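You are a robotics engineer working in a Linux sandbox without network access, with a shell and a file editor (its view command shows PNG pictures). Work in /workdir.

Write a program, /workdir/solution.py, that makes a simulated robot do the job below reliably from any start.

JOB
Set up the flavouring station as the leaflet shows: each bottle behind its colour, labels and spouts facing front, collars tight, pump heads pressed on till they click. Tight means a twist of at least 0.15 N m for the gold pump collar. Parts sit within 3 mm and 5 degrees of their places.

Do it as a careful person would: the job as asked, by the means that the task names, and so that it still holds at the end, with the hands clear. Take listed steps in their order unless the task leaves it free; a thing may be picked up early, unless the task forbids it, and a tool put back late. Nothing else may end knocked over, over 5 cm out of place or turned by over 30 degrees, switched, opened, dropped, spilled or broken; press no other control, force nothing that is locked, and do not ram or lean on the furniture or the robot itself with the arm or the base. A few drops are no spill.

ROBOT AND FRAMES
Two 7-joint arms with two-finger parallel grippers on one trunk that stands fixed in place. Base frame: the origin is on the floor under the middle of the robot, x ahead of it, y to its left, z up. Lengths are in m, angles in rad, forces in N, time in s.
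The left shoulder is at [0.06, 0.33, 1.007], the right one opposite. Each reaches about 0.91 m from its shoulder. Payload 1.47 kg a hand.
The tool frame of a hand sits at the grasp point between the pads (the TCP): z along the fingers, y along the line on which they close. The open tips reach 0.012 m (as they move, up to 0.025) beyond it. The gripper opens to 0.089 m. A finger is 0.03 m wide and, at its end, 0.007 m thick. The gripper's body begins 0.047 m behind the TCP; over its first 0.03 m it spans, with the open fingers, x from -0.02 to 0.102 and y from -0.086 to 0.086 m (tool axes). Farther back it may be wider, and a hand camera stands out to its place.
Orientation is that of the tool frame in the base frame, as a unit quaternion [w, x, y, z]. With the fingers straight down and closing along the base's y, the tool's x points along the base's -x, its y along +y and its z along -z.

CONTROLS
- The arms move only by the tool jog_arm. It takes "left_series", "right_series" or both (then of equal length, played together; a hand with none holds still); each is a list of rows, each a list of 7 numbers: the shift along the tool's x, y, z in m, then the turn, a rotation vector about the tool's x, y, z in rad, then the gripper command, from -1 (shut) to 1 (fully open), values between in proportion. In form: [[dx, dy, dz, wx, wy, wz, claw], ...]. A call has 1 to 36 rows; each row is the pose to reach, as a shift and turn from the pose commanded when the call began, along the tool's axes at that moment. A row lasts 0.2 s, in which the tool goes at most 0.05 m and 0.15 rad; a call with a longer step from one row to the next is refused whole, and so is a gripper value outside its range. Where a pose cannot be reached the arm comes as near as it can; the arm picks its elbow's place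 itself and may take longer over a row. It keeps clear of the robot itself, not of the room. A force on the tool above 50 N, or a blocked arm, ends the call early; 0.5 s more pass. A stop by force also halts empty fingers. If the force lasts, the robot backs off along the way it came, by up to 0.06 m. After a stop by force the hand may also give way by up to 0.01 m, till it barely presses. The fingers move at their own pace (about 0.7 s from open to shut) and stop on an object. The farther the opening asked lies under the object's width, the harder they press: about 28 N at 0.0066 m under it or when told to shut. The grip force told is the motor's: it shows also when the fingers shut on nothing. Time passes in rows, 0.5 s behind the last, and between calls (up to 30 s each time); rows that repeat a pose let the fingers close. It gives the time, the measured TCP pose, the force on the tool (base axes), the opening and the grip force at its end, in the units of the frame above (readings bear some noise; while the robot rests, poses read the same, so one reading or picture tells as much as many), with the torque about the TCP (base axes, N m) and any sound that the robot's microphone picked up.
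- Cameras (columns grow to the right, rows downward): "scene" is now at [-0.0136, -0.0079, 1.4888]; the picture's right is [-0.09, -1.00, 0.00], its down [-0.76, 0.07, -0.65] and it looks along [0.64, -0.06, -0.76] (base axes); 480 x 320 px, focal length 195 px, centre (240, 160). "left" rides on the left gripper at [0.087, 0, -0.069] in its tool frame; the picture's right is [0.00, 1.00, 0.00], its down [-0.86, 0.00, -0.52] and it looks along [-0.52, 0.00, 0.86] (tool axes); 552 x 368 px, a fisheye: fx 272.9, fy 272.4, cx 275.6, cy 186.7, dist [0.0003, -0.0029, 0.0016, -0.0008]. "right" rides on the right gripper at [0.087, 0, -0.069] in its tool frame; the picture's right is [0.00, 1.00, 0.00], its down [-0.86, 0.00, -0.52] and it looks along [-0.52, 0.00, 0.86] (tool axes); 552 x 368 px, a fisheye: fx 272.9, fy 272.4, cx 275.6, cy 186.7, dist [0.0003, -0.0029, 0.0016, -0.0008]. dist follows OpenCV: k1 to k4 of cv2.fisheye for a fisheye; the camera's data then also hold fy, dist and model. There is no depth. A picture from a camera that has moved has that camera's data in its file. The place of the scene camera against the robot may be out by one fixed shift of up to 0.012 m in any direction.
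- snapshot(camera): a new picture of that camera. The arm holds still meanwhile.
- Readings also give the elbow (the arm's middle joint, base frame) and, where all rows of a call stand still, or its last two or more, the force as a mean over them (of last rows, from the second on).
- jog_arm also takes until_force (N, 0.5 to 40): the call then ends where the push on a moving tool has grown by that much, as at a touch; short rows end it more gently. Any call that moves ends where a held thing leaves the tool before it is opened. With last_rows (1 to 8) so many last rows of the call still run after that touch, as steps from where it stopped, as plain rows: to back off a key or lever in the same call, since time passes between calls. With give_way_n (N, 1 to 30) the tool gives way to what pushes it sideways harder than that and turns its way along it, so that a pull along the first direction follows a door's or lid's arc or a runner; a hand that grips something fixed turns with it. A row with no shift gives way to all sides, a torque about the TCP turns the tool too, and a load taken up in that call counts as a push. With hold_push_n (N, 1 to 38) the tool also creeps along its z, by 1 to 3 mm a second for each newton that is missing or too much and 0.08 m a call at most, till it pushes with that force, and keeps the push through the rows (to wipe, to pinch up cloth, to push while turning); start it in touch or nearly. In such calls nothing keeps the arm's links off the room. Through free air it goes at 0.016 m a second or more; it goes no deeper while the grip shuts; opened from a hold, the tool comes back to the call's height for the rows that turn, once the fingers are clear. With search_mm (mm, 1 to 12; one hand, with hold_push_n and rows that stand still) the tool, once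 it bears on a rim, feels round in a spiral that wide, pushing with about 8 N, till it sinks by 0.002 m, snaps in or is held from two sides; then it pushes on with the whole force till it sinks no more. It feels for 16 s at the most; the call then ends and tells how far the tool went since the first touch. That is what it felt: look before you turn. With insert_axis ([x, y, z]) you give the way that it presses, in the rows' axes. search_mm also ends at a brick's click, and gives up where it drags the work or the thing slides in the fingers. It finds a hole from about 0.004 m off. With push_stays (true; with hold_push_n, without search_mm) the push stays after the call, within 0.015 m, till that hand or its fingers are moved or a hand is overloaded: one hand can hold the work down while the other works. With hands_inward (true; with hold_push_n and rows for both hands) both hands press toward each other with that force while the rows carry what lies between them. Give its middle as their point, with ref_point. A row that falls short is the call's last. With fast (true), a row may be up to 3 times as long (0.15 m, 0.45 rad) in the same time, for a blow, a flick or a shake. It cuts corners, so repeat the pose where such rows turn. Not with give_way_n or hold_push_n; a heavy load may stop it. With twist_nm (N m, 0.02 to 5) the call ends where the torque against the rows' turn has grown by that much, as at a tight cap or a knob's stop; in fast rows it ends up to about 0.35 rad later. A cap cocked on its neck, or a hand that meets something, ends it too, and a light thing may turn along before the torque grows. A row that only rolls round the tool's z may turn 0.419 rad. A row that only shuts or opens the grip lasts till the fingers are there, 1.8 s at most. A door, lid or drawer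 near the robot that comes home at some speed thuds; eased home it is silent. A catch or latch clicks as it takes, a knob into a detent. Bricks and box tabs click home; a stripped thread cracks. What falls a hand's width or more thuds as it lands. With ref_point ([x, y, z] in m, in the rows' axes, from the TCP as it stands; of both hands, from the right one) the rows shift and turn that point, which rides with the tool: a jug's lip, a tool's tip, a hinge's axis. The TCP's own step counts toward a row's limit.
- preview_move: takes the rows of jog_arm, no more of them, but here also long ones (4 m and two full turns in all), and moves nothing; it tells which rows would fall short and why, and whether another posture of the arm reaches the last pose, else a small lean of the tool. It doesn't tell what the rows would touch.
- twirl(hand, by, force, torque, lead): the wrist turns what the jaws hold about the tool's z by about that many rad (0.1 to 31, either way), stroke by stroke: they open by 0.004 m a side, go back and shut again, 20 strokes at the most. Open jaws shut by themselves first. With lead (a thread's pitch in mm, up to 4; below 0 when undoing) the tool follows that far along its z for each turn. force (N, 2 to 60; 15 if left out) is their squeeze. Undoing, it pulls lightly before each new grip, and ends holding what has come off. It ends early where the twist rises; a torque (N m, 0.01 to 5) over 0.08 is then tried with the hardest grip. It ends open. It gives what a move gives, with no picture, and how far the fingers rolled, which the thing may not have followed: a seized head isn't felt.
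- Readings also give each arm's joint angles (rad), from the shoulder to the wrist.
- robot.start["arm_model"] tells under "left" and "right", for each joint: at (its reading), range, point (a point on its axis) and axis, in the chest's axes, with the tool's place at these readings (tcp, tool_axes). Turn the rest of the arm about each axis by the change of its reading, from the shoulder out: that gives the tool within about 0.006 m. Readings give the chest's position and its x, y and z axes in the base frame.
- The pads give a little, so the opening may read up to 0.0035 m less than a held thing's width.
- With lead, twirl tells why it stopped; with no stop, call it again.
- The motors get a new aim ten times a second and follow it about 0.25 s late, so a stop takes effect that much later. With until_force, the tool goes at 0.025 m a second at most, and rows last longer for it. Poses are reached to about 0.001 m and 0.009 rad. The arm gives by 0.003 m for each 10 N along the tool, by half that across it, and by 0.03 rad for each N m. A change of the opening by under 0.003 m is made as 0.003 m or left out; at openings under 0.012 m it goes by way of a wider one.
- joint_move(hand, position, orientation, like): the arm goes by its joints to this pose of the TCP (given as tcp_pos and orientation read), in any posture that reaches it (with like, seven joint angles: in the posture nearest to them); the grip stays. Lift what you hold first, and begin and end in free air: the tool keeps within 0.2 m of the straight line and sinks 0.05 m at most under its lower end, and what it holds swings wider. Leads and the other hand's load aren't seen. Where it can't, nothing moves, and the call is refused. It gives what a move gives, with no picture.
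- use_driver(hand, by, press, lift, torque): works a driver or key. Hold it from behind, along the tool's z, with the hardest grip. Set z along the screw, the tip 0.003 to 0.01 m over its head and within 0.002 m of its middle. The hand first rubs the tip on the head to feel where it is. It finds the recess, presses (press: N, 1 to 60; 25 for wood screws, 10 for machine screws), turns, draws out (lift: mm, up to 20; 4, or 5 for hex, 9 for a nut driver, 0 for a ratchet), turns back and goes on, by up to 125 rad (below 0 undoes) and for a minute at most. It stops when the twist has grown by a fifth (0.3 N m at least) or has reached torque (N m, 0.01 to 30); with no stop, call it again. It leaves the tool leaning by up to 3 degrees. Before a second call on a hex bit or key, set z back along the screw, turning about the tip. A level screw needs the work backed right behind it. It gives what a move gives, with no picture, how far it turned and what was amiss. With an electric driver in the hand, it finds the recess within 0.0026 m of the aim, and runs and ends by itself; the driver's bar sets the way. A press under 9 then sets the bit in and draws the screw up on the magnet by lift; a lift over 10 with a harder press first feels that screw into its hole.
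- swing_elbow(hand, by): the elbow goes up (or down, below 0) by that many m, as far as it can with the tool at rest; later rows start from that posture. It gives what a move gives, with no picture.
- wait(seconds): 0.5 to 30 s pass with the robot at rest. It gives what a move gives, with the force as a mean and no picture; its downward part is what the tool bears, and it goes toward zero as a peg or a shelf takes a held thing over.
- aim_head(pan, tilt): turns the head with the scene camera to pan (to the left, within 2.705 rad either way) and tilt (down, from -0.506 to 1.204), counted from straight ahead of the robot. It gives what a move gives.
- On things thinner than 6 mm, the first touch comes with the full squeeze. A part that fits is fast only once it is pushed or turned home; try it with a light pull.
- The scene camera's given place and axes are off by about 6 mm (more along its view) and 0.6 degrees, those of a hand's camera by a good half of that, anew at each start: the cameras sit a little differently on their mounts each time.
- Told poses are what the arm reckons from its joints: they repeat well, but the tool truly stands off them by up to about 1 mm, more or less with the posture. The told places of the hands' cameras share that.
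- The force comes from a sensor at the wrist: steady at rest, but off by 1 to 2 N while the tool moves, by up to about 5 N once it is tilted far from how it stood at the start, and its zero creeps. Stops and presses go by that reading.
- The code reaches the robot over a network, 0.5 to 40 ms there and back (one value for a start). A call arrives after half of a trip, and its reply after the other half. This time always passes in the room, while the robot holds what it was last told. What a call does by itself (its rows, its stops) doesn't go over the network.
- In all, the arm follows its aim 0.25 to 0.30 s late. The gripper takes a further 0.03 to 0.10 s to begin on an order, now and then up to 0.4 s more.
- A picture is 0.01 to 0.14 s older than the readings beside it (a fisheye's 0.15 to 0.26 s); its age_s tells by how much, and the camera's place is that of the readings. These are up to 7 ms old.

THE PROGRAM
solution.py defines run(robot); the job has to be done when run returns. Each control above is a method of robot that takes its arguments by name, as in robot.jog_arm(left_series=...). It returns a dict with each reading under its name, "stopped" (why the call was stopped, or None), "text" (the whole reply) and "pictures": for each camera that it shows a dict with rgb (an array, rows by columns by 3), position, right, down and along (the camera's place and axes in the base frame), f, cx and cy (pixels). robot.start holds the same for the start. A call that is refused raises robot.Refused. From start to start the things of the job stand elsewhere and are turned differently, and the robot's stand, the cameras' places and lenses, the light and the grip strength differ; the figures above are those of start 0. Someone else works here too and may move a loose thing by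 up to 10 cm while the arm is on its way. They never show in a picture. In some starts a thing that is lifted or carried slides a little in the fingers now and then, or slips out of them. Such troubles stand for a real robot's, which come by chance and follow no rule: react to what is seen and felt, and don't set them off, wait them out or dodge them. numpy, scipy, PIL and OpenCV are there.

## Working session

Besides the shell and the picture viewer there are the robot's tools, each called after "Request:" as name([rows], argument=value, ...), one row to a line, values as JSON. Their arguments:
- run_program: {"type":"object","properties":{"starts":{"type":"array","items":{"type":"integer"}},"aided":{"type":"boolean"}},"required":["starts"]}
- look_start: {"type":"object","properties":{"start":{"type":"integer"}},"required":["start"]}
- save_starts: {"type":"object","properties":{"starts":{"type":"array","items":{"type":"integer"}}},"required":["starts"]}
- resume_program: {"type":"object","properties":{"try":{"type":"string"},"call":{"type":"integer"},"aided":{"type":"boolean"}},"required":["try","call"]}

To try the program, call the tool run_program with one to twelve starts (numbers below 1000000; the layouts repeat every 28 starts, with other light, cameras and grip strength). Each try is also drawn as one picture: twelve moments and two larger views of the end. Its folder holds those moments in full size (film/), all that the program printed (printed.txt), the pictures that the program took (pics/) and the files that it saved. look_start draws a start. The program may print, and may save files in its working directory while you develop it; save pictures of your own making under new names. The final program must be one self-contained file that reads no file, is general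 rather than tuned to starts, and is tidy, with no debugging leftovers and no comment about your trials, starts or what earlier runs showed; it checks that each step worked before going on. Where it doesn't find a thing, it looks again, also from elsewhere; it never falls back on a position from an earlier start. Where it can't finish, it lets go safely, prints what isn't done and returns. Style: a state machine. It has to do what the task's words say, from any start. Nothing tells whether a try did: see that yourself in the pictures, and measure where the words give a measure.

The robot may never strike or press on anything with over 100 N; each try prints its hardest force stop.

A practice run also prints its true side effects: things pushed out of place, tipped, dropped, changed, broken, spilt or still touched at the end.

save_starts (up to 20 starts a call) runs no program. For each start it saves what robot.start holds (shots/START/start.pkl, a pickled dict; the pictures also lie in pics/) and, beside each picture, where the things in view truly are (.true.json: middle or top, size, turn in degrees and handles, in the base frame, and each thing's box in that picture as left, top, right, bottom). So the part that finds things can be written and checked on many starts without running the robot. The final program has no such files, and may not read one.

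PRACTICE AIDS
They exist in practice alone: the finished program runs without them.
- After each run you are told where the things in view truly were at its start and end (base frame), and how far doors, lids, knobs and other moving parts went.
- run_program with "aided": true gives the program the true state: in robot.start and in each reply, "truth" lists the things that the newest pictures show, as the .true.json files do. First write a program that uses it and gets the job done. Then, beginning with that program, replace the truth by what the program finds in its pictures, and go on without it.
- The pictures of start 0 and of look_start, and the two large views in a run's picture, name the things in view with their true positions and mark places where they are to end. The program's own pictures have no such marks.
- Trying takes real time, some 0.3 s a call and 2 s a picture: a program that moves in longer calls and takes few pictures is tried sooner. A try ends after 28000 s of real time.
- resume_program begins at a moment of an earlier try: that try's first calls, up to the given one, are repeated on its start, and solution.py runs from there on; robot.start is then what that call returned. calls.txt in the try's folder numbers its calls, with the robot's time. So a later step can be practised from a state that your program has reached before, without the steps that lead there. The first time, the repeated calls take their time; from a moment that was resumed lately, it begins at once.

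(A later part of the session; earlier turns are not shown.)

```bash
cd /workdir && cat src/p4_arm.py src/p5_plan.py
```

```text
# ---------------------------------------------------------------- moving

FULL_OPENING = 0.0888
SHUT = 0.0
MOST_ROWS = 36
AWKWARD = np.array([0, 0, 2, 0, 2, 0, 0.5])    # how much each joint's turn from zero spoils a posture


class Trouble(Exception):
    """Something did not go as planned."""


def tool_axes(yaw, tilt):
    """Fingers leaning from straight down toward the yaw, with the camera above them."""
    return turn(z=yaw) @ turn(y=-tilt) @ np.diag([1.0, -1.0, -1.0])


def ahead(tool):
    """The level direction in which a tool leans."""
    return np.cross(UP, tool[:3, 1])


def tilt_of(tool):
    return np.arccos(-tool[2, 2])


def between(start, goal, shares):
    whole = Rotation.from_matrix(goal[:3, :3] @ start[:3, :3].T).as_rotvec()
    return [pose(start[:3, 3] + share * (goal[:3, 3] - start[:3, 3]), turn(*share * whole) @ start[:3, :3])
            for share in shares]


class Chain:
    """An arm's joints and links."""

    def __init__(self, model, chest):
        self.at, self.axes = np.array(model["at"]), unit(np.array(model["axis"]))
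        self.points, self.ranges = np.add(model["point"], chest), np.array(model["range"])
        self.end = pose(np.add(model["tcp"], chest), Rotation.from_matrix(np.transpose(model["tool_axes"])).as_matrix())

    def forward(self, joints):
        """The tool's pose, and how it moves with each joint."""
        frame, points, axes = np.eye(4), [], []
        for point, axis, angle in zip(self.points, self.axes, joints - self.at):
            points.append(carry(frame, point))
            axes.append(frame[:3, :3] @ axis)
            bend = turn(*axis * angle)
            frame = frame @ pose(point - bend @ point, bend)
        tool = frame @ self.end
        return tool, np.hstack([np.cross(axes, tool[:3, 3] - points), axes]).T

    def solve(self, goal, joints, wanted, weights):
        """From the joints given, the posture for a tool pose that is nearest to the wanted one."""
        for round_ in range(40):
            tool, slopes = self.forward(joints)
            miss = np.r_[goal[:3, 3] - tool[:3, 3], unscrew(goal @ inverse(tool))[3:]]
            scale = np.array([300, 300, 300, 100, 100, 100])
            rows = np.vstack([scale[:, None] * slopes, np.diag(weights), np.eye(7)])
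            step = np.linalg.lstsq(rows, np.r_[scale * miss, weights * (wanted - joints), np.zeros(7)], rcond=None)[0]
            joints = joints + step / max(np.abs(step).max() / 0.3, 1)
            if np.abs(step).max() < 0.002:
                break
        return joints

    def bearing(self, tool):
        return np.arctan2(*(tool[:3, 3] - self.points[0])[1::-1])

    def squared(self, tool):
        """The pose turned about the upright till the tool leans straight away from the shoulder."""
        return pose(tool[:3, 3], tool_axes(self.bearing(tool), tilt_of(tool)))

    def posture(self, goal):
        """The joint angles for a tool pose that keep the elbow up and the wrist straight."""
        joints = np.array([self.bearing(goal) * self.axes[0, 2], 0.4, 0, 1.9, 0, 0.3, 0])
        for stop in between(self.squared(goal), goal, (0, 0.25, 0.6, 1)):
            joints = self.solve(stop, joints, np.zeros(7), AWKWARD)
        return joints

    def agility(self, joints):
        """Near zero in those postures in which the joints have to race to move the tool."""
        slopes = self.forward(joints)[1]
        return np.linalg.svd(np.vstack([4 * slopes[:3], slopes[3:]]), compute_uv=False)[-1]

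    def leeway(self, joints):
        """The least angle that a joint has left to turn."""
        return min((joints - self.ranges[:, 0]).min(), (self.ranges[:, 1] - joints).min())

    def hops(self, start, goal, splits=4):
        """Postures on the way to another, so close together that the tool keeps to the straight line.
        None if there are no such."""
        shares = (0.5, 0.25, 0.75)
        wanted = between(self.forward(start)[0], self.forward(goal)[0], shares)
        strays = [unscrew(inverse(frame) @ self.forward(start + share * (goal - start))[0])
                  for frame, share in zip(wanted, shares)]
        if np.linalg.norm(np.multiply(strays, [1, 1, 1, 0.1, 0.1, 0.05]), axis=1).max() < 9 * MM:
            return [goal]
        if splits == 0:
            return None
        middle = (start + goal) / 2
        middle = self.solve(wanted[0], middle, middle, np.ones(7))
        first = self.hops(start, middle, splits - 1)
        second = first and self.hops(middle, goal, splits - 1)
        return second and first + second

    def way(self, start, goal):
        """Postures that take the tool straight to a pose, or None.
        If need be, the tool leans straight away from the shoulder meanwhile."""
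        for stops in ([], [self.squared(self.forward(start)[0]), self.squared(goal)]):
            postures = [start] + [self.posture(stop) for stop in stops + [goal]]
            legs = [self.hops(a, b) for a, b in zip(postures, postures[1:])]
            if all(legs):
                return sum(legs, [])
        return None


class Arm:
    def __init__(self, robot, name):
        self.robot, self.name = robot, name
        self.side = 1 if name == "left" else -1
        self.chain = Chain(robot.start["arm_model"][name], robot.start["chest position"])
        self.shoulder = self.chain.points[0]
        self.home = pose([0.42, self.side * 0.38, 1.08], tool_axes(0, 25 * DEG))
        self.read(robot.start)
        self.aim, self.asked = self.tool, FULL_OPENING
        self.mounts_told = []
        self.mount_error = np.eye(4)
        self.handicap = 0        # grows with each setback in a step, so that the other arm gets its turn
        self.note_mount(robot.start["pictures"][name])

    def read(self, reply):
        w, x, y, z = reply[f"{self.name}_orientation"]
        self.tool = pose(reply[f"{self.name}_tcp_pos"], Rotation.from_quat([x, y, z, w]).as_matrix())
        self.opening = reply[f"{self.name}_opening"]
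        self.force = np.array(reply[f"{self.name}_wrist_force"])
        self.torque = np.array(reply[f"{self.name}_ft_torque"])
        self.joints = np.array(reply[f"{self.name}_joint angles"])
        self.clicked = any(sound in str(reply.get("heard")) for sound in ("snap", "click"))

    def note_mount(self, picture):
        self.mounts_told.append(unscrew(inverse(self.tool) @ camera_pose(picture)))
        self.mount_told = screw(np.median(self.mounts_told, axis=0))

    @property
    def mount(self):
        return self.mount_told @ self.mount_error

    def snapshot(self):
        """Rests a moment first, as a picture is older than the pose told with it."""
        self.play([self.aim])
        picture = self.robot.snapshot(camera=self.name)["pictures"][self.name]
        self.note_mount(picture)
        return picture

    def view(self, picture=None):
        return View(picture or self.snapshot(), self.mount_told, self.mount, round(self.opening, 4))

    def facing(self, target, away, aside=0.0):
        """The tool pose from which the camera looks at a point; the farther the point, the more the tool leans."""
        tilt = np.interp(np.linalg.norm((target - self.shoulder)[:2]), (0.42, 0.6, 0.8), (20, 33, 46)) * DEG
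        axes = tool_axes(self.chain.bearing(pose(target)) + aside, tilt)
        return pose(target - axes @ carry(self.mount, [0, 0, away]), axes)

    def slack(self, tool):
        """How much reach is left at a pose."""
        wrist = tool[:3, 3] - 0.2468 * tool[:3, 2] - self.shoulder
        along = wrist @ tool[:3, 2]
        across = np.sqrt(max(wrist @ wrist - along ** 2, 0))
        return min(0.649 - np.hypot(along, across - 0.076), np.linalg.norm(wrist) - 0.26)

    def drawn_in(self, tool):
        """The pose, moved as far toward the shoulder as it takes to be within reach."""
        inward = unit((self.shoulder - tool[:3, 3]) * (1, 1, 0))
        options = (shifted(tool, way * MM * inward) for way in range(0, 120, 5))
        return next((option for option in options if self.slack(option) > 5 * MM), tool)

    def play(self, frames, openings=None, **options):
        """Runs rows of tool poses and openings; gives the reason if they were cut short."""
        openings = openings or [self.asked] * len(frames)
        for first in range(0, len(frames), MOST_ROWS):
            chunk = list(zip(frames, openings))[first:first + MOST_ROWS]
            rows = [[*map(float, unscrew(inverse(self.aim) @ frame)), min(2 * opening / FULL_OPENING - 1, 1)]
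                    for frame, opening in chunk]
            reply = self.robot.jog_arm(**{f"{self.name}_series": rows}, **options)
            self.read(reply)
            self.aim, self.asked = chunk[-1]
            if reply["stopped"] or not options and distance(self.aim, self.tool) > 15 * MM:
                self.aim = self.tool
            if reply["stopped"]:
                return reply["stopped"]
        return None

    def path(self, goals, pace):
        frames, start = [], self.aim
        for goal in goals:
            move = unscrew(inverse(start) @ goal)
            count = int(1.3 * max(np.linalg.norm(move[:3]) / pace, np.linalg.norm(move[3:]) / 0.14)) + 1
            even = np.arange(1, count + 1) / count
            frames += between(start, goal, even - 0.3 * np.sin(2 * np.pi * even) / (2 * np.pi)) + [goal]
            start = goal
        return frames

    def miss(self, goal):
        """How far, and by what angle, the tool is from a pose."""
        return np.linalg.norm(unscrew(inverse(goal) @ self.tool).reshape(2, 3), axis=1)

    def go(self, *goals, opening=None, pace=0.03, within=3 * MM):
        """Moves a short way through free air by way of the goals, and corrects its aim by the readings."""
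        frames = self.path(goals, pace) + [goals[-1]]
        for _ in range(3):
            stop = self.play(frames, [self.asked if opening is None else opening] * len(frames))
            if stop:
                raise Trouble(f"the {self.name} hand was stopped: {stop}")
            way, angle = self.miss(goals[-1])
            self.aim = between(self.aim, self.tool, [0.5 if way < 2.5 * MM else 1])[0]
            if way < within and angle < 6 * within:
                return
            frames = self.path(goals[-1:], pace)
        if way > 3 * MM or angle > 2 * DEG:
            raise Trouble(f"the {self.name} hand does not reach its goal")

    def feel(self, goals, force, step):
        """Moves by way of the goals till it meets something; tells whether it did."""
        frames = []
        for start, goal in zip([self.aim, *goals], goals):
            way, angle = np.linalg.norm(unscrew(inverse(start) @ goal).reshape(2, 3), axis=1)
            count = int(max(way, 0.1 * angle) / step) + 1
            frames += between(start, goal, np.arange(1, count + 1) / count)
        return self.play(frames, until_force=force) is not None

    def lower(self, by, force, step):
        return self.feel([shifted(self.aim, -by * UP)], force, step)

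    def ease(self):
        """Takes the pressure off what the tool has been pressed down on."""
        self.play(self.path([shifted(self.aim, (self.tool[2, 3] - self.aim[2, 3]) * UP)], 0.01))

    def rest(self):
        """The force on the tool as it stands still."""
        self.play([self.aim] * 3)
        return self.force

    def nudge(self, direction, most, force=1.3):
        """Shifts the tool in tiny steps, resting after each, till it bears lightly on something.
        Gives how many mm it went, or None if it met nothing."""
        start, idle = self.aim, self.rest()
        for way in np.arange(0.7, most, 0.7):
            self.play([shifted(start, way * MM * direction)] * 4)
            if (idle - self.force) @ direction > force:
                return way
        return None

    def fingers(self, opening):
        self.play([self.aim] * 2, [opening] * 2)

    def hop(self, goal, joints):
        x, y, z, w = map(float, Rotation.from_matrix(goal[:3, :3]).as_quat())
        reply = self.robot.joint_move(hand=self.name, position=goal[:3, 3].tolist(), orientation=[w, x, y, z],
                                      like=joints.tolist())
        self.read(reply)
        self.aim = self.tool if reply["stopped"] else goal
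        if reply["stopped"]:
            raise Trouble(f"the {self.name} hand was stopped: {reply['stopped']}")

    def glide(self, *goals):
        """Moves a long way through free air by way of the goals, in postures of its own choice."""
        for goal in goals:
            postures = self.chain.way(self.joints, goal)
            try:
                for joints in postures or []:
                    self.hop(goal if joints is postures[-1] else self.chain.forward(joints)[0], joints)
            except self.robot.Refused:
                postures = None
            if not postures:
                self.go(goal)


# ---------------------------------------------------------------- planning

TILTS = np.arange(5, 51, 5) * DEG
BEST_TILT = 18 * DEG
YAWS = np.arange(-75, 76, 5) * DEG
IMPOSSIBLE = 1e4
CLASP_PLAY = 14          # mm by which the fingers open wider than a clasp


def cloud(scene):
    return np.vstack([carry(frame, solid.points[::2]) for solids, frame in scene for solid in solids])


def possible(option):
    return option[0] < IMPOSSIBLE


def skew(kind, frame):
    """How far an upright part is turned from the way it is to face."""
    period = np.pi if kind.corner else 2 * np.pi
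    return (heading(frame) + period / 2) % period - period / 2 if kind.yaws else 0.0


def grip_pose(kind, yaw, tilt):
    """The tool's pose in the frame of the part that it grips, with the part well inside the pads' edges."""
    axes, inset = tool_axes(yaw, tilt), min(10, 3 / np.sin(tilt))
    pinch = np.add(kind.pinch, inset * np.sin(tilt) * UP) * MM
    return pose(pinch - axes @ [(inset - 15) * MM, 0, finger_tip(kind.width * MM)], axes)


def pinch_point(kind, frame):
    return carry(frame, np.multiply(kind.pinch, MM))


def lookout(arm, kind, frame, direction):
    """The pose from which a hand looks at a part along a level direction, as steeply as suits the arm."""
    back, up, tilt = kind.standoff
    point, yaw = pinch_point(kind, frame), np.arctan2(direction[1], direction[0])
    plain = shifted(pose(point, tool_axes(yaw, tilt * DEG)), (up * UP - back * turn(z=yaw)[:, 0]) * MM) @ pose((0, 0, -0.02))
    options = [(angle, pivot(point, turn(*plain[:3, 1] * angle * DEG)) @ plain) for angle in (0, 7, 14, 21, -7, -14, -21)]
    return min(options, key=lambda option: (option[0] / 7) ** 2 + stretch(arm, option[1]) + folding(arm, option[1]))[1]


def room(tool, opening, obstacles):
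    """How near the hand comes to the obstacle points."""
    points = carry(inverse(tool), obstacles)
    return min(solid.gaps(points).min() for solid in hand_shape(opening))


def stretch(arm, tool):
    """The cost of a tool pose that leaves little reach."""
    slack = arm.slack(tool) / MM
    return max(35 - slack, 0) ** 2 / 20 + IMPOSSIBLE * (slack < 6)


def folding(arm, tool):
    """The cost of a tool pose at which the elbow is folded far."""
    return (max(arm.chain.posture(tool)[3] - 2.65, 0) * 25) ** 2


def stiffness(arm, tool):
    """The cost of a tool pose, and of the last of the way down to it, at which the joints move the tool badly."""
    postures = [arm.chain.posture(shifted(tool, height * UP)) for height in (0, 0.05)]
    agility, leeway = (min(map(measure, postures)) for measure in (arm.chain.agility, arm.chain.leeway))
    return (max(0.16 - agility, 0) * 40) ** 2 + folding(arm, tool) + IMPOSSIBLE * (leeway < 0.05)


def strain(arm, tool, opening, obstacles):
    """The cost of a tool pose: little reach left, little room round the hand, a wrist turned far aside,
    or an arm across the robot's chest."""
    cost = max(stretch(arm, tool), stretch(arm, shifted(tool, 0.08 * UP)))
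    if cost > IMPOSSIBLE:
        return IMPOSSIBLE
    gap = room(tool, opening * MM, obstacles) / MM
    natural = unit((tool[:3, 3] - arm.shoulder) * (1, 1, 0))
    across = max(-arm.side * tool[1, 3] / MM, 0)
    return cost + max(8 - gap, 0) ** 2 + IMPOSSIBLE * (gap < -4) + 10 * (1 - natural @ ahead(tool)) + (across / 50) ** 2


def near(obstacles, point):
    """Those obstacle points that a hand could meet as its finger tips come down to a point."""
    points = obstacles[np.linalg.norm(obstacles - point, axis=1) < 0.32]
    points = np.vstack([points - drop * UP for drop in (0, 0.02, 0.04)])
    return np.vstack([points[points[:, 2] > point[2] + 2 * MM], point - UP])


def choose_grip(arms, kind, frame, seat, obstacles):
    """Chooses the arm, the tool's pose at the part, and its pose with the part in its place."""
    round_part, round_seat = (near(obstacles, pinch_point(kind, place)) for place in (frame, seat))
    leans = [pivot(np.multiply(kind.pinch, MM), turn(y=-angle * DEG)) for angle in kind.leans]
    options = []
    for arm in arms:
        for tilt in TILTS:
            grips = [grip_pose(kind, yaw, tilt) for yaw in (np.multiply(kind.yaws, DEG) if kind.yaws else YAWS)]
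            takes = [min(((strain(arm, frame @ leaning @ grip, kind.opening, round_part) + 10 * lean(leaning), leaning @ grip)
                          for leaning in leans), key=by_first) for grip in grips]
            puts = [(strain(arm, seat @ grip, kind.opening, round_seat), grip) for grip in grips]
            if kind.yaws:
                take, put = min(zip(takes, puts), key=lambda pair: pair[0][0] + pair[1][0])
            else:
                take, put = min(takes, key=by_first), min(puts, key=by_first)
            cost = take[0] + put[0] + ((tilt - BEST_TILT) / (8 * DEG)) ** 2 + arm.handicap
            if cost < IMPOSSIBLE:
                options.append((cost + stiffness(arm, frame @ take[1]) + stiffness(arm, seat @ put[1]), arm, take[1], put[1]))
    if not options:
        raise Trouble(f"no hand gets at both the {kind.name} and its place")
    return min(options, key=by_first)[1:]


def clasp_poses(kind, frame, table):
    """Yields the ways in which level pads can take a part as it lies: a cost, the tool's pose, the width,
    and the pose that the part takes on as they shut."""
    floor = foot(kind.solids, frame)
    for clasp in kind.clasps:
        ends = carry(frame, np.multiply(clasp, MM))
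        point, across, width = ends.mean(0), unit(ends[1] - ends[0]), round(np.linalg.norm(ends[1] - ends[0]) / MM)
        if abs(across[2]) > 0.45:
            continue
        settled, tip = pivot(point, swing(across, unit(across * (1, 1, 0)))) @ frame, finger_tip(width * MM)
        for side, tilt, aside in product((-90, 90), range(-25, 66, 10), (-9, -5, 0, 5, 9)):
            axes = tool_axes(np.arctan2(across[1], across[0]) + side * DEG, tilt * DEG)
            tool = pose(point, axes) @ pose((aside * MM, 0, 13 * MM - tip))
            tool = tool @ pose((0, 0, min(foot(finger_shape(width * MM), tool) - floor, 0) / np.cos(tilt * DEG)))
            x, _, z = carry(inverse(tool), ends).T
            margin = min(0.015 - np.abs(x).max(), tip - z.max()) / MM
            headroom = (foot(HAND_BODY, tool) - table) / MM
            if margin > 2 and headroom > 5:
                cost = max(8 - margin, 0) ** 2 + (max(28 - headroom, 0) / 4) ** 2 + (across[2] / 0.1) ** 2
                yield cost, tool, width, settled


def landing_tilt(kind, in_hand, width):
    """The cost and the tilt of the tool at which a held part is upright, or else as near to that as it can rest.
    A squat part rights itself from a fair slant."""
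    low, high = bounds(kind.solids, np.eye(4))
    slant, options = min((high - low)[:2].min() / high[2], 1) * 8 * DEG, []
    for tilt in np.arange(-50, 91, 2.5) * DEG:
        tool = pose(axes=tool_axes(0, tilt))
        quarters = round(lean(tool @ in_hand) / (90 * DEG))
        low, high = bounds(kind.solids, tool @ in_hand)
        fall = low[2] - min(foot(finger_shape(width * MM), tool), foot(HAND_BODY, tool) - 12 * MM, low[2])
        cost = (IMPOSSIBLE if kind.corner else 200) * quarters + (quarters == 1) * (high - low)[2] / MM * 3
        cost += ((lean(tool @ in_hand) - quarters * 90 * DEG) / slant) ** 2 + (fall / (3 * MM)) ** 2
        options.append((cost + ((tilt - BEST_TILT) / (25 * DEG)) ** 2, tilt, fall))
    return min(options)


def landings(kind, in_hand, tilt, fall, bench, seat):
    """Yields costs and tool poses at which a held part comes down on the bench, facing front if it is upright.
    An upright pump cannot stand there, and comes down in its place."""
    for yaw in np.arange(-180, 180, 10) * DEG:
        tool = pose(axes=tool_axes(yaw, tilt))
        frame = tool @ in_hand
        low, high = bounds(kind.solids, frame)
        upright = lean(frame) < 45 * DEG
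        shift = seat[:3, 3] - frame[:3, 3] if upright and kind is PUMP else bench - np.r_[(low + high)[:2] / 2, low[2] - fall]
        yield upright * min((skew(kind, frame) / (10 * DEG)) ** 2, 100), shifted(tool, shift)


def choose_regrasp(arms, kind, frame, bench, seat, obstacles, tried):
    """Chooses how to take a part that lies anyhow and set it down better, in a way that has not been tried yet:
    the arm, the tool's poses for both, the width, and the part's pose once it is gripped."""
    takes, options = [], []
    round_part, round_landing = (near(obstacles, point) for point in (
        np.r_[frame[:2, 3], foot(kind.solids, frame)], pinch_point(kind, seat) if kind is PUMP else bench))
    for cost, take, width, settled in clasp_poses(kind, frame, bench[2]):
        cost += 40 * sum(distance(take, other) < 0.03 and angle_between(take, other) < 25 * DEG for other in tried)
        firsts = [(cost + strain(arm, take, width + CLASP_PLAY, round_part) + arm.handicap, arm) for arm in arms]
        if min(firsts, key=by_first)[0] < IMPOSSIBLE:
            second, *landing = landing_tilt(kind, inverse(take) @ settled, width)
            takes += [(first + second, arm, take, landing, width, settled) for first, arm in firsts]
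    judged = ((cost + stiffness(arm, take), arm, take, *rest) for cost, arm, take, *rest in sorted(takes, key=by_first))
    for first, arm, take, landing, width, settled in islice(filter(possible, judged), 50):
        options += [(first + second + strain(arm, land, width + CLASP_PLAY, round_landing), arm, take, land, width, settled)
                    for second, land in landings(kind, inverse(take) @ settled, *landing, bench, seat)]
    judged = ((cost + stiffness(arm, land), arm, take, land, *rest)
              for cost, arm, take, land, *rest in filter(possible, sorted(options, key=by_first)))
    best = min(islice(filter(possible, judged), 40), key=by_first, default=None)
    if best is None:
        raise Trouble(f"no hand gets at the {kind.name} as it lies")
    return best[1:]


def choose_stroke(arms, collar, obstacles):
    """Chooses the arm that is to turn a collar, the tool's pose as a stroke begins, and the stroke's angle."""
    points = near(obstacles, pinch_point(COLLAR, collar))
    options = []
    for tilt in TILTS:
        grips = [grip_pose(COLLAR, yaw, tilt) for yaw in YAWS]
        gaps = [room(collar @ grip, COLLAR.opening * MM, points) for grip in grips]
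        for arm in arms:
            margins = np.minimum(gaps, [arm.slack(shifted(collar @ grip, 0.06 * UP)) / 6 for grip in grips])
            for index in np.flatnonzero(margins > 0):
                margins[index] = min(margins[index], (arm.chain.agility(arm.chain.posture(collar @ grips[index])) - 0.14) / 10)
            for low in range(len(YAWS)):
                for high in range(low + 4, min(low + 21, len(YAWS))):
                    worth = 20 * min(margins[low:high + 1].min() / MM, 4) + high - low - 20 * abs(tilt - BEST_TILT) - arm.handicap / 2
                    options.append((worth, arm, grips[high], YAWS[high] - YAWS[low]))
    return max(options, key=by_first)[1:]


def route(start, goal, body, obstacles, floor):
    """The stops on the lowest of a few ways from one tool pose to another: up, across and down.
    The body is given as points in the tool frame."""
    cell, origin = 5 * MM, np.array([0.0, -1.0])
    heights = np.full((240, 400), floor, np.float32)

    def cells(points):
        return tuple(np.clip((points[:, :2] - origin) / cell, 0, np.subtract(heights.shape, 1)).astype(int).T)
    np.maximum.at(heights, cells(obstacles), obstacles[:, 2])
    heights = cv2.dilate(heights, cv2.getStructuringElement(cv2.MORPH_ELLIPSE, (7, 7)))
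    (x0, y0, z0), (x1, y1, z1) = start[:3, 3], goal[:3, 3]
    options = []
    for lane in (None, min(x0, x1), min(x0, x1) - 0.06):
        corners = [] if lane is None else [pose((lane, y0, z0), start[:3, :3]), pose((lane, y1, z1), goal[:3, :3])]
        stops = [start, *corners, goal]
        height, length = min(z0, z1), 0
        for a, b in zip(stops, stops[1:]):
            length += distance(a, b)
            count = int(max(distance(a, b), 0.1 * angle_between(a, b)) / 0.015) + 3
            for frame in between(a, b, np.linspace(0, 1, count)):
                points = carry(frame, body)
                height = max(height, frame[2, 3] + (heights[cells(points)] - points[:, 2]).max() + 12 * MM)
        options.append((height + 0.15 * length, [shifted(stop, max(height - stop[2, 3], 0) * UP) for stop in stops]))
    stops = [start] + min(options, key=by_first)[1] + [goal]
    return [b for a, b in zip(stops, stops[1:-1]) if distance(a, b) > 2 * MM and distance(b, goal) > 2 * MM]
```

```bash
cd /workdir && sed -n 1,370p src/p6_job.py
```

```text
# ---------------------------------------------------------------- the job

TABLE_GUESS = 0.75
SETS = (PUMP, COLLAR, HEAD)
STEPS = [(PAN, None), (GRATE, None), *((BOTTLES[colour], colour) for colour in POCKETS),
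         *((kind, colour) for kind in SETS for colour in POCKETS)]
ZONES = [(-110, 0), (-100, 300), (-100, -300)]    # these cover the table before and beside the stand
BENCH = (-140, 0)    # a free spot before the stand
PROBES = [(0, 0), (2, 0), (-2, 0), (0, 2), (0, -2), (4.5, 0), (-4.5, 0), (3, 3), (-3, -3), (3, -3), (-3, 3)]
SLIDE = 16 * MM      # how far a carried part may slide down in the fingers unnoticed
MOST_SETBACKS = 14
TIGHT = 0.24


@dataclass(eq=False)
class Part:
    kind: Kind
    frame: np.ndarray
    mounted: bool = False     # a collar or head that sits on its bottle but is not fast yet
    turned: float = 0.0       # how far a collar has been screwed on
    touched: bool = False     # so it may no longer stand upright


def title(step):
    kind, colour = step
    return f"{kind.name} on the {colour} bottle" if kind in SETS else kind.name


class Station:
    """The state machine. Each state is a method that gives the next state."""

    def __init__(self, robot):
        self.robot = robot
        self.arms = [Arm(robot, name) for name in ("left", "right")]
        self.stand = None        # the stand's pose, as last seen
        self.layout = None       # and as first seen
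        self.loose = []          # parts that have been seen waiting
        self.done = []           # steps that are finished
        self.part = None         # the part being worked on
        self.in_hand = None      # its pose in the tool frame while it is held
        self.grip = None         # the tool's pose at the part as it takes it
        self.put = None          # and as it puts it in its place
        self.stroke = None       # the angle by which the hand turns a collar at a time
        self.target = None       # the pose in which the part is to be let go
        self.width = None        # between the pads as they hold the part (mm)
        self.opening = None      # of the fingers as they come and go (mm)
        self.refuge = None       # the tool's pose at which the part can be set down instead
        self.last = None         # where a part that is being sought was last
        self.setbacks = 0        # in this step
        self.balks = 0           # setbacks since a part was last lifted
        self.tried = []          # tool poses in which a strayed part has been taken in this step

    def run(self):
        state = self.find_stand
        while state:
            try:
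                state = state()
            except (Trouble, self.robot.Refused) as trouble:
                print(f"{state.__name__}: {trouble}")
                self.setbacks += 1
                self.balks += 1
                state = self.recover if self.setbacks <= MOST_SETBACKS else self.give_up

    # -- what is where

    @property
    def step(self):
        return next((step for step in STEPS if step not in self.done), None)

    def seat(self, step, fast=True):
        """A part's place; a collar or head that is not fast yet sits higher."""
        kind, colour = step
        sunk = {COLLAR: THREAD_LENGTH, HEAD: HEAD_TRAVEL}.get(kind, 0) * fast
        return self.stand @ pose((kind.seat[0] * MM, POCKETS.get(colour, 0) * MM, kind.seat[1] * MM - sunk))

    def scene(self, *but):
        """The solids that are known, with their poses, but for the parts, steps and shapes given."""
        things = [(STAND, STAND, self.stand)]
        things += [(step, HOLLOW_PAN if step[0] is PAN else step[0].solids, self.seat(step)) for step in self.done]
        things += [(part, part.kind.solids, self.held if part is self.part and self.holding else part.frame)
                   for part in self.loose]
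        return [(solids, frame) for thing, solids, frame in things if thing not in but]

    @property
    def holding(self):
        return self.in_hand is not None

    @property
    def held(self):
        return self.arm.tool @ self.in_hand

    def missing(self, kind):
        """How many parts of a kind are still needed but not known."""
        return sum(step[0] is kind and step not in self.done for step in STEPS) - len(self.waiting(kind))

    def waiting(self, kind):
        return [part for part in self.loose if part.kind is kind]

    def on_table(self, points):
        x, y, _ = carry(inverse(self.layout), points).T
        return (x > -0.25) & (x < 0.12) & (np.abs(y) < 0.56)

    def zone(self, place):
        return carry(self.layout, np.r_[place, 0] * MM)

    @property
    def bench(self):
        return self.stand @ pose(np.r_[BENCH, 0] * MM)

    def height(self):
        """How far the held part is above its place."""
        return self.held[2, 3] - self.target[2, 3]

    # -- getting about

    def travel(self, goal):
        """Takes the working hand, and what it holds, over everything to a pose."""
        arm = self.arm
        body = [(hand_shape(round(arm.opening, 3)), np.eye(4))]
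        if self.holding:
            body.append((self.part.kind.solids, self.in_hand @ pose(-SLIDE * UP)))
            obstacles, floor = cloud(self.scene(self.part)), 0.02
        else:
            obstacles, floor = cloud(self.scene()), 0.16 if (PUMP, "blue") not in self.done else 0.06
        if angle_between(arm.aim, goal) > (115 if max(tilt_of(arm.aim), tilt_of(goal)) < 60 * DEG else 30) * DEG:
            floor = 0.2    # room for the hand to swing round
        stops = route(arm.aim, goal, cloud(body), obstacles, self.stand[2, 3] + floor)
        arm.glide(*map(arm.drawn_in, stops), goal)

    def take_arm(self, arm):
        if arm is not self.arm:
            self.park()
        self.arm = arm

    def park(self):
        if distance(self.arm.aim, self.arm.home) > 0.01:
            self.travel(self.arm.home)

    # -- looking

    def recognise(self, view, kind, frame, radius, others):
        """Settles a waiting part near a pose; gives how sure that is, and the pose."""
        turns = np.arange(-4, 4.1, 1 if kind.corner else 4) * DEG if kind.yaws else [0]
        middle = np.multiply(kind.pinch, MM) * UP
        if kind is GRATE:
            frame = sweep(view, kind.afar, frame, radius, 2 * MM, turns, others)[1]
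            frame = sweep(view, kind.solids, frame, 8 * MM, MM, turns, others)[1]
            spread = (3, 3, 5, 3, 8, 3)
            frame = fit([view], kind.solids, frame, spread, others, middle=middle)[1]
            return max((fit([view], kind.solids, frame @ pose((0, bars * 8 * MM, 0)), spread, others, (2, 2, 2), middle)
                        for bars in range(-2, 3)), key=by_first)
        frame = sweep(view, kind.solids, frame, radius, 2 * MM, turns, others)[1]
        return fit([view], kind.solids, frame, (3, 3, 0.5, 0.1, 0.1, 4 if kind.yaws else 0.01), others, middle=middle)

    def spot(self, view, kind, centre):
        """Notes the parts of a kind that a picture shows round a point."""
        centre = np.r_[centre[:2], self.stand[2, 3] + kind.rests * MM]
        yaws = ((-15, 15) if kind is GRATE else (0,)) if kind.yaws else ()
        taken = [self.seat(step) for step in self.done if step[0] is kind]
        found = [self.recognise(view, kind, frame, 4 * MM, [])
                 for frame in search(view, kind.afar or kind.solids, centre, 0.21, yaws, 7 if kind in SETS else 4)
                 if self.on_table(frame[:3, 3]) and all(distance(frame, seat) > 0.045 for seat in taken)]
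        for share, frame in sorted(found, key=by_first, reverse=True):
            if share > 0.6 and self.missing(kind) and all(distance(frame, part.frame) > 0.022 for part in self.waiting(kind)):
                self.loose.append(Part(kind, frame))

    def look_at(self, centre, away=0.34, shift=(0, 0, 0)):
        """A picture of a point from above, or from as far toward a shifted place as the arm and the room allow."""
        arm, obstacles = self.arm, cloud(self.scene())
        tools = (shifted(arm.facing(centre, away + more), np.multiply(shift, share * MM))
                 for more in (0, 0.03, 0.06, 0.1) for share in (1, 0.7, 0.4, 0))
        self.travel(next((tool for tool in tools if arm.slack(tool) > 10 * MM and room(tool, FULL_OPENING, obstacles) > 12 * MM),
                         arm.facing(centre, 0.34)))
        arm.fingers(FULL_OPENING)
        return arm.view()

    def survey(self, centre, kinds):
        """Looks round a point for the missing parts of some kinds, from two places if need be."""
        self.take_arm(self.arms[0 if centre[1] > 0 else 1])
        for shift in ((-kinds[0].slant, 0, 0), (-40, -110 * self.arm.side, 0)):
            if any(map(self.missing, kinds)):
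                view = self.look_at(centre, shift=shift)
                for kind in filter(self.missing, kinds):
                    self.spot(view, kind, centre)

    def look_twice(self, centre, away):
        """Two pictures of a point from different sides."""
        self.take_arm(self.arms[0 if centre[1] > 0 else 1])
        return [self.look_at(centre, away, np.multiply(shift, away / MM))
                for shift in ((-0.25, 0.25 * self.arm.side, 0), (0, -0.25 * self.arm.side, 0))]

    def suspects(self, kind, last):
        """Yields, look by look, the points at which a strayed part may lie."""
        seat, table = self.seat(self.step, fast=False), self.stand[2, 3]
        if np.linalg.norm(last - seat[:3, 3]) < 0.06:
            yield [carry(seat, kind.patch[2] * MM * UP)]
        across = np.arange(-0.2, 0.2, 0.3 * kind.patch[1] * MM)
        for away in (0.32, 0.25):
            for centre in [np.r_[last[:2], table], *map(self.zone, ZONES)]:
                views = self.look_twice(centre, away)
                if kind.corner:
                    frames = search(views[0], kind.afar or kind.solids, centre + 6 * MM * UP, 0.21, (-60, -30, 0, 30, 60), 2)
                    yield filter(self.on_table, (carry(frame, kind.patch[2] * MM * UP) for frame in frames))
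                else:
                    points = centre + lattice(across, across, np.arange(0.008, 0.14, 0.6 * kind.patch[1] * MM))
                    yield find_patches(views, kind, points[self.on_table(points)], self.scene(), 4)

    def inspect(self, kind, point):
        """A close look from two sides at what lies at a point: how sure it is that this is a part, and its pose."""
        low, high = bounds(kind.solids, np.eye(4))
        views = self.look_twice(point, 0.17 + 0.55 * (high - low).max(), kind.slant)
        return find_pose(views, kind, point, self.scene(), self.stand[2, 3])

    def search_stand(self, view, centre):
        found = [fit([view], STAND, frame, (8, 8, 0.5 if self.layout is not None else 15, 0.1, 0.1, 4), reaches=(8, 5, 3, 2))
                 for frame in search(view, STAND, centre, 0.2, (0,), 3)]
        return max(found, key=by_first, default=(0, None))

    def see_stand(self, view):
        """How sure it is that the stand is about where it was, and its pose in a picture."""
        return fit([view], STAND, self.stand, (2, 2, 0.5, 0.02, 0.02, 1), self.scene(STAND))

    def note_stand(self, frame):
        self.stand = pose(np.r_[frame[:2, 3], self.stand[2, 3]], turn(z=heading(frame)))

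    def check_stand(self):
        """Looks at the stand from the front, and searches for it if it has been moved."""
        view = self.look_at(carry(self.stand, (-0.02, 0, 0.02)), 0.3)
        share, frame = self.see_stand(view)
        if share < 0.6:
            share, frame = self.search_stand(view, self.stand[:3, 3])
        if share > 0.7 and distance(frame, self.stand) > 2 * MM:
            self.note_stand(frame)

    def see_target(self, view):
        """Finds the part's place on the thing that takes it, which has some play of its own."""
        kind, colour = self.step
        self.target = self.seat(self.step, fast=False)
        if kind in (GRATE, COLLAR, HEAD):
            host = (PAN, None) if kind is GRATE else (PUMP, colour)
            spread, middle = ((1, 1, 0.3, 0.1, 0.1, 0.4), (0, 0, 0)) if kind is GRATE else ((1, 1, 0.3, 0.1, 0.1, 0.01), (0, 0, 0.13))
            share, frame = fit([view], host[0].solids, self.seat(host), spread, self.scene(host), middle=middle)
            if share > 0.5:
                self.target = pose(np.r_[frame[:2, 3], self.target[2, 3]], turn(z=heading(frame)))

    # -- states

    def find_stand(self):
        for arm in self.arms:
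            arm.go(shifted(arm.aim, max(1.1 - arm.aim[2, 3], 0) * UP))
            arm.hop(arm.home, arm.chain.posture(arm.home))
        for x, y, side in ((0.68, 0, 0), (0.68, 0, 1), (0.62, 0.25, 0), (0.62, -0.25, 1)):
            self.arm = arm = self.arms[side]
            centre = np.array([x, y, TABLE_GUESS])
            arm.glide(arm.facing(centre, 0.38))
            share, frame = self.search_stand(arm.view(), centre)
            if share > 0.6:
                self.stand = pose(frame[:3, 3], turn(z=heading(frame)))
                return self.calibrate
            arm.glide(arm.home)
        raise Trouble("the stand is nowhere to be seen")

    def calibrate(self):
        """Finds how the cameras sit on the hands, from the fingers and from the stand seen from several sides."""
        shots = []
        for arm in sorted(self.arms, key=lambda arm: arm is not self.arm):
            self.take_arm(arm)
            pictures = []
            for aside in (-32, 0, 32):
                arm.glide(arm.facing(carry(self.stand, (-0.02, 0, 0.02)), 0.3, aside * DEG))
                pictures.append(arm.snapshot())
            arm.mount_error = np.eye(4)
            arm.mount_error = fit_fingers([arm.view(picture).with_fingers() for picture in pictures], arm.mount)
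            shots += [(self.arms.index(arm), arm.view(picture)) for picture in pictures]
        sights = []
        for number, (side, view) in enumerate(shots):
            def seen(x, side=side, view=view):
                return inverse(view.camera @ screw(x[6 * side:6 * side + 6]))

            def stand(x, seen=seen, slot=16 + 3 * number):
                return seen(x) @ shifted(self.stand @ screw([*x[12:15], 0, 0, x[15]]), x[slot:slot + 3])
            sights += [(view, STAND, stand, []),
                       (view.with_fingers(), finger_shape(view.opening), lambda x, seen=seen, view=view: seen(x) @ view.tool, [])]
        spread = ([3 * MM] * 3 + [0.35 * DEG] * 3) * 2 + [10 * MM] * 3 + [2 * DEG] + [0.5 * MM] * 3 * len(shots)
        x, shares = refine(sights, spread, (10, 7, 5, 3, 2, 2))
        if min(shares[::2]) < 0.55:
            raise Trouble("the pictures of the stand do not agree")
        for side, arm in enumerate(self.arms):
            arm.mount_error = arm.mount_error @ screw(x[6 * side:6 * side + 6])
        self.layout = self.stand = self.stand @ screw([*x[12:15], 0, 0, x[15]])
        for kinds in sorted((list(BOTTLES.values()), [PUMP]), key=lambda kinds: -kinds[0].zone[1] * self.arm.side):
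            self.survey(self.zone(kinds[0].zone), kinds)
        return self.choose

    def choose(self):
        """Picks the part for the next step of the leaflet, looking for it first if need be."""
        self.part = None
        if self.step is None:
            return self.finish
        kind = self.step[0]
        if not self.waiting(kind):
            self.survey(self.zone(kind.zone), [kind])
        if not self.waiting(kind):
            raise Trouble(f"no {kind.name} stands ready")
        self.part = max(self.waiting(kind), key=lambda part: (part.mounted, part.touched, part.frame[1, 3]))
        self.width, self.opening = kind.width, kind.opening
        return self.push if self.part.mounted and kind is HEAD else self.locate

    def locate(self):
        """Chooses a grip and has a close look at the part from a little way off."""
        part, kind = self.part, self.part.kind
        if not kind.yaws:
            part.frame = pose(part.frame[:3, 3])
        if part.mounted:
            own = [step for step in self.done if step[1] == self.step[1]]
            arm, self.grip, self.stroke = choose_stroke(self.arms, self.seat(self.step), cloud(self.scene(part, *own)))
        else:
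            arm, self.grip, self.put = choose_grip(self.arms, kind, part.frame, self.seat(self.step), cloud(self.scene(part)))
        self.take_arm(arm)
        self.travel(lookout(arm, kind, part.frame, ahead(part.frame @ self.grip)))
        arm.fingers(FULL_OPENING if kind is PAN else kind.opening * MM)
        share, frame = self.recognise(arm.view(), kind, part.frame, (4 if kind is PAN else 10) * MM, self.scene(part))
        if share > 0.55:
            part.frame = frame
        elif share < 0.35 or not part.mounted:
            part.mounted = False
            raise Trouble(f"the {kind.name} is not where it was")
        return self.close_in

    def close_in(self):
        """Goes to just above the part and makes sure that it is still there."""
        arm, part, kind = self.arm, self.part, self.part.kind
        if kind is PAN:
            arm.fingers(kind.opening * MM)
        top = bounds(kind.solids, part.frame)[1][2] - pinch_point(kind, part.frame)[2]
        arm.glide(shifted(part.frame @ self.grip, (top + (32 if part.mounted else 12) * MM) * UP))
        view, others = arm.view(), self.scene(part)
        if in_sight(view, kind.solids, part.frame, others):
            share, frame = fit([view], kind.solids, part.frame, (2, 2, 0.05, 0.1, 0.1, 1 if kind.yaws else 0.01), others,
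                               (6, 4, 3, 2), np.multiply(kind.pinch, MM) * UP)
            if share < max(kind.sure - 0.1 * self.balks, 0.35) and not part.mounted:
                raise Trouble(f"the {kind.name} has been moved")
            if share > 0.65 and kind is not GRATE:
                part.frame = frame
        return self.grasp

    def grasp(self):
        arm, part, kind = self.arm, self.part, self.part.kind
        tool, part.touched = part.frame @ self.grip, True
        arm.go(shifted(tool, (arm.aim[2, 3] - tool[2, 3] - 4 * MM) * UP), within=MM)
        if arm.lower(arm.aim[2, 3] - tool[2, 3], 6, 4 * MM) and arm.tool[2, 3] > tool[2, 3] + 3 * MM:
            raise Trouble(f"the fingers met something on the way to the {kind.name}")
        if part.mounted:
            return self.tighten
        arm.fingers(SHUT)
        self.check_hold()
        between_pads = carry(inverse(arm.tool), pinch_point(kind, part.frame)) * (1, 0, 1)
        self.in_hand = pose(between_pads, self.put[:3, :3].T) @ pose(np.multiply(kind.pinch, -MM))
        self.refuge = tool if kind is PUMP else self.bench @ inverse(self.in_hand)
        self.lift(kind.lift)
        return self.bring

    def lift(self, way):
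        self.arm.go(shifted(self.arm.aim, 8 * MM * UP), shifted(self.arm.aim, np.multiply(way, MM)), pace=0.015)
        self.check_hold()
        self.balks = 0
```

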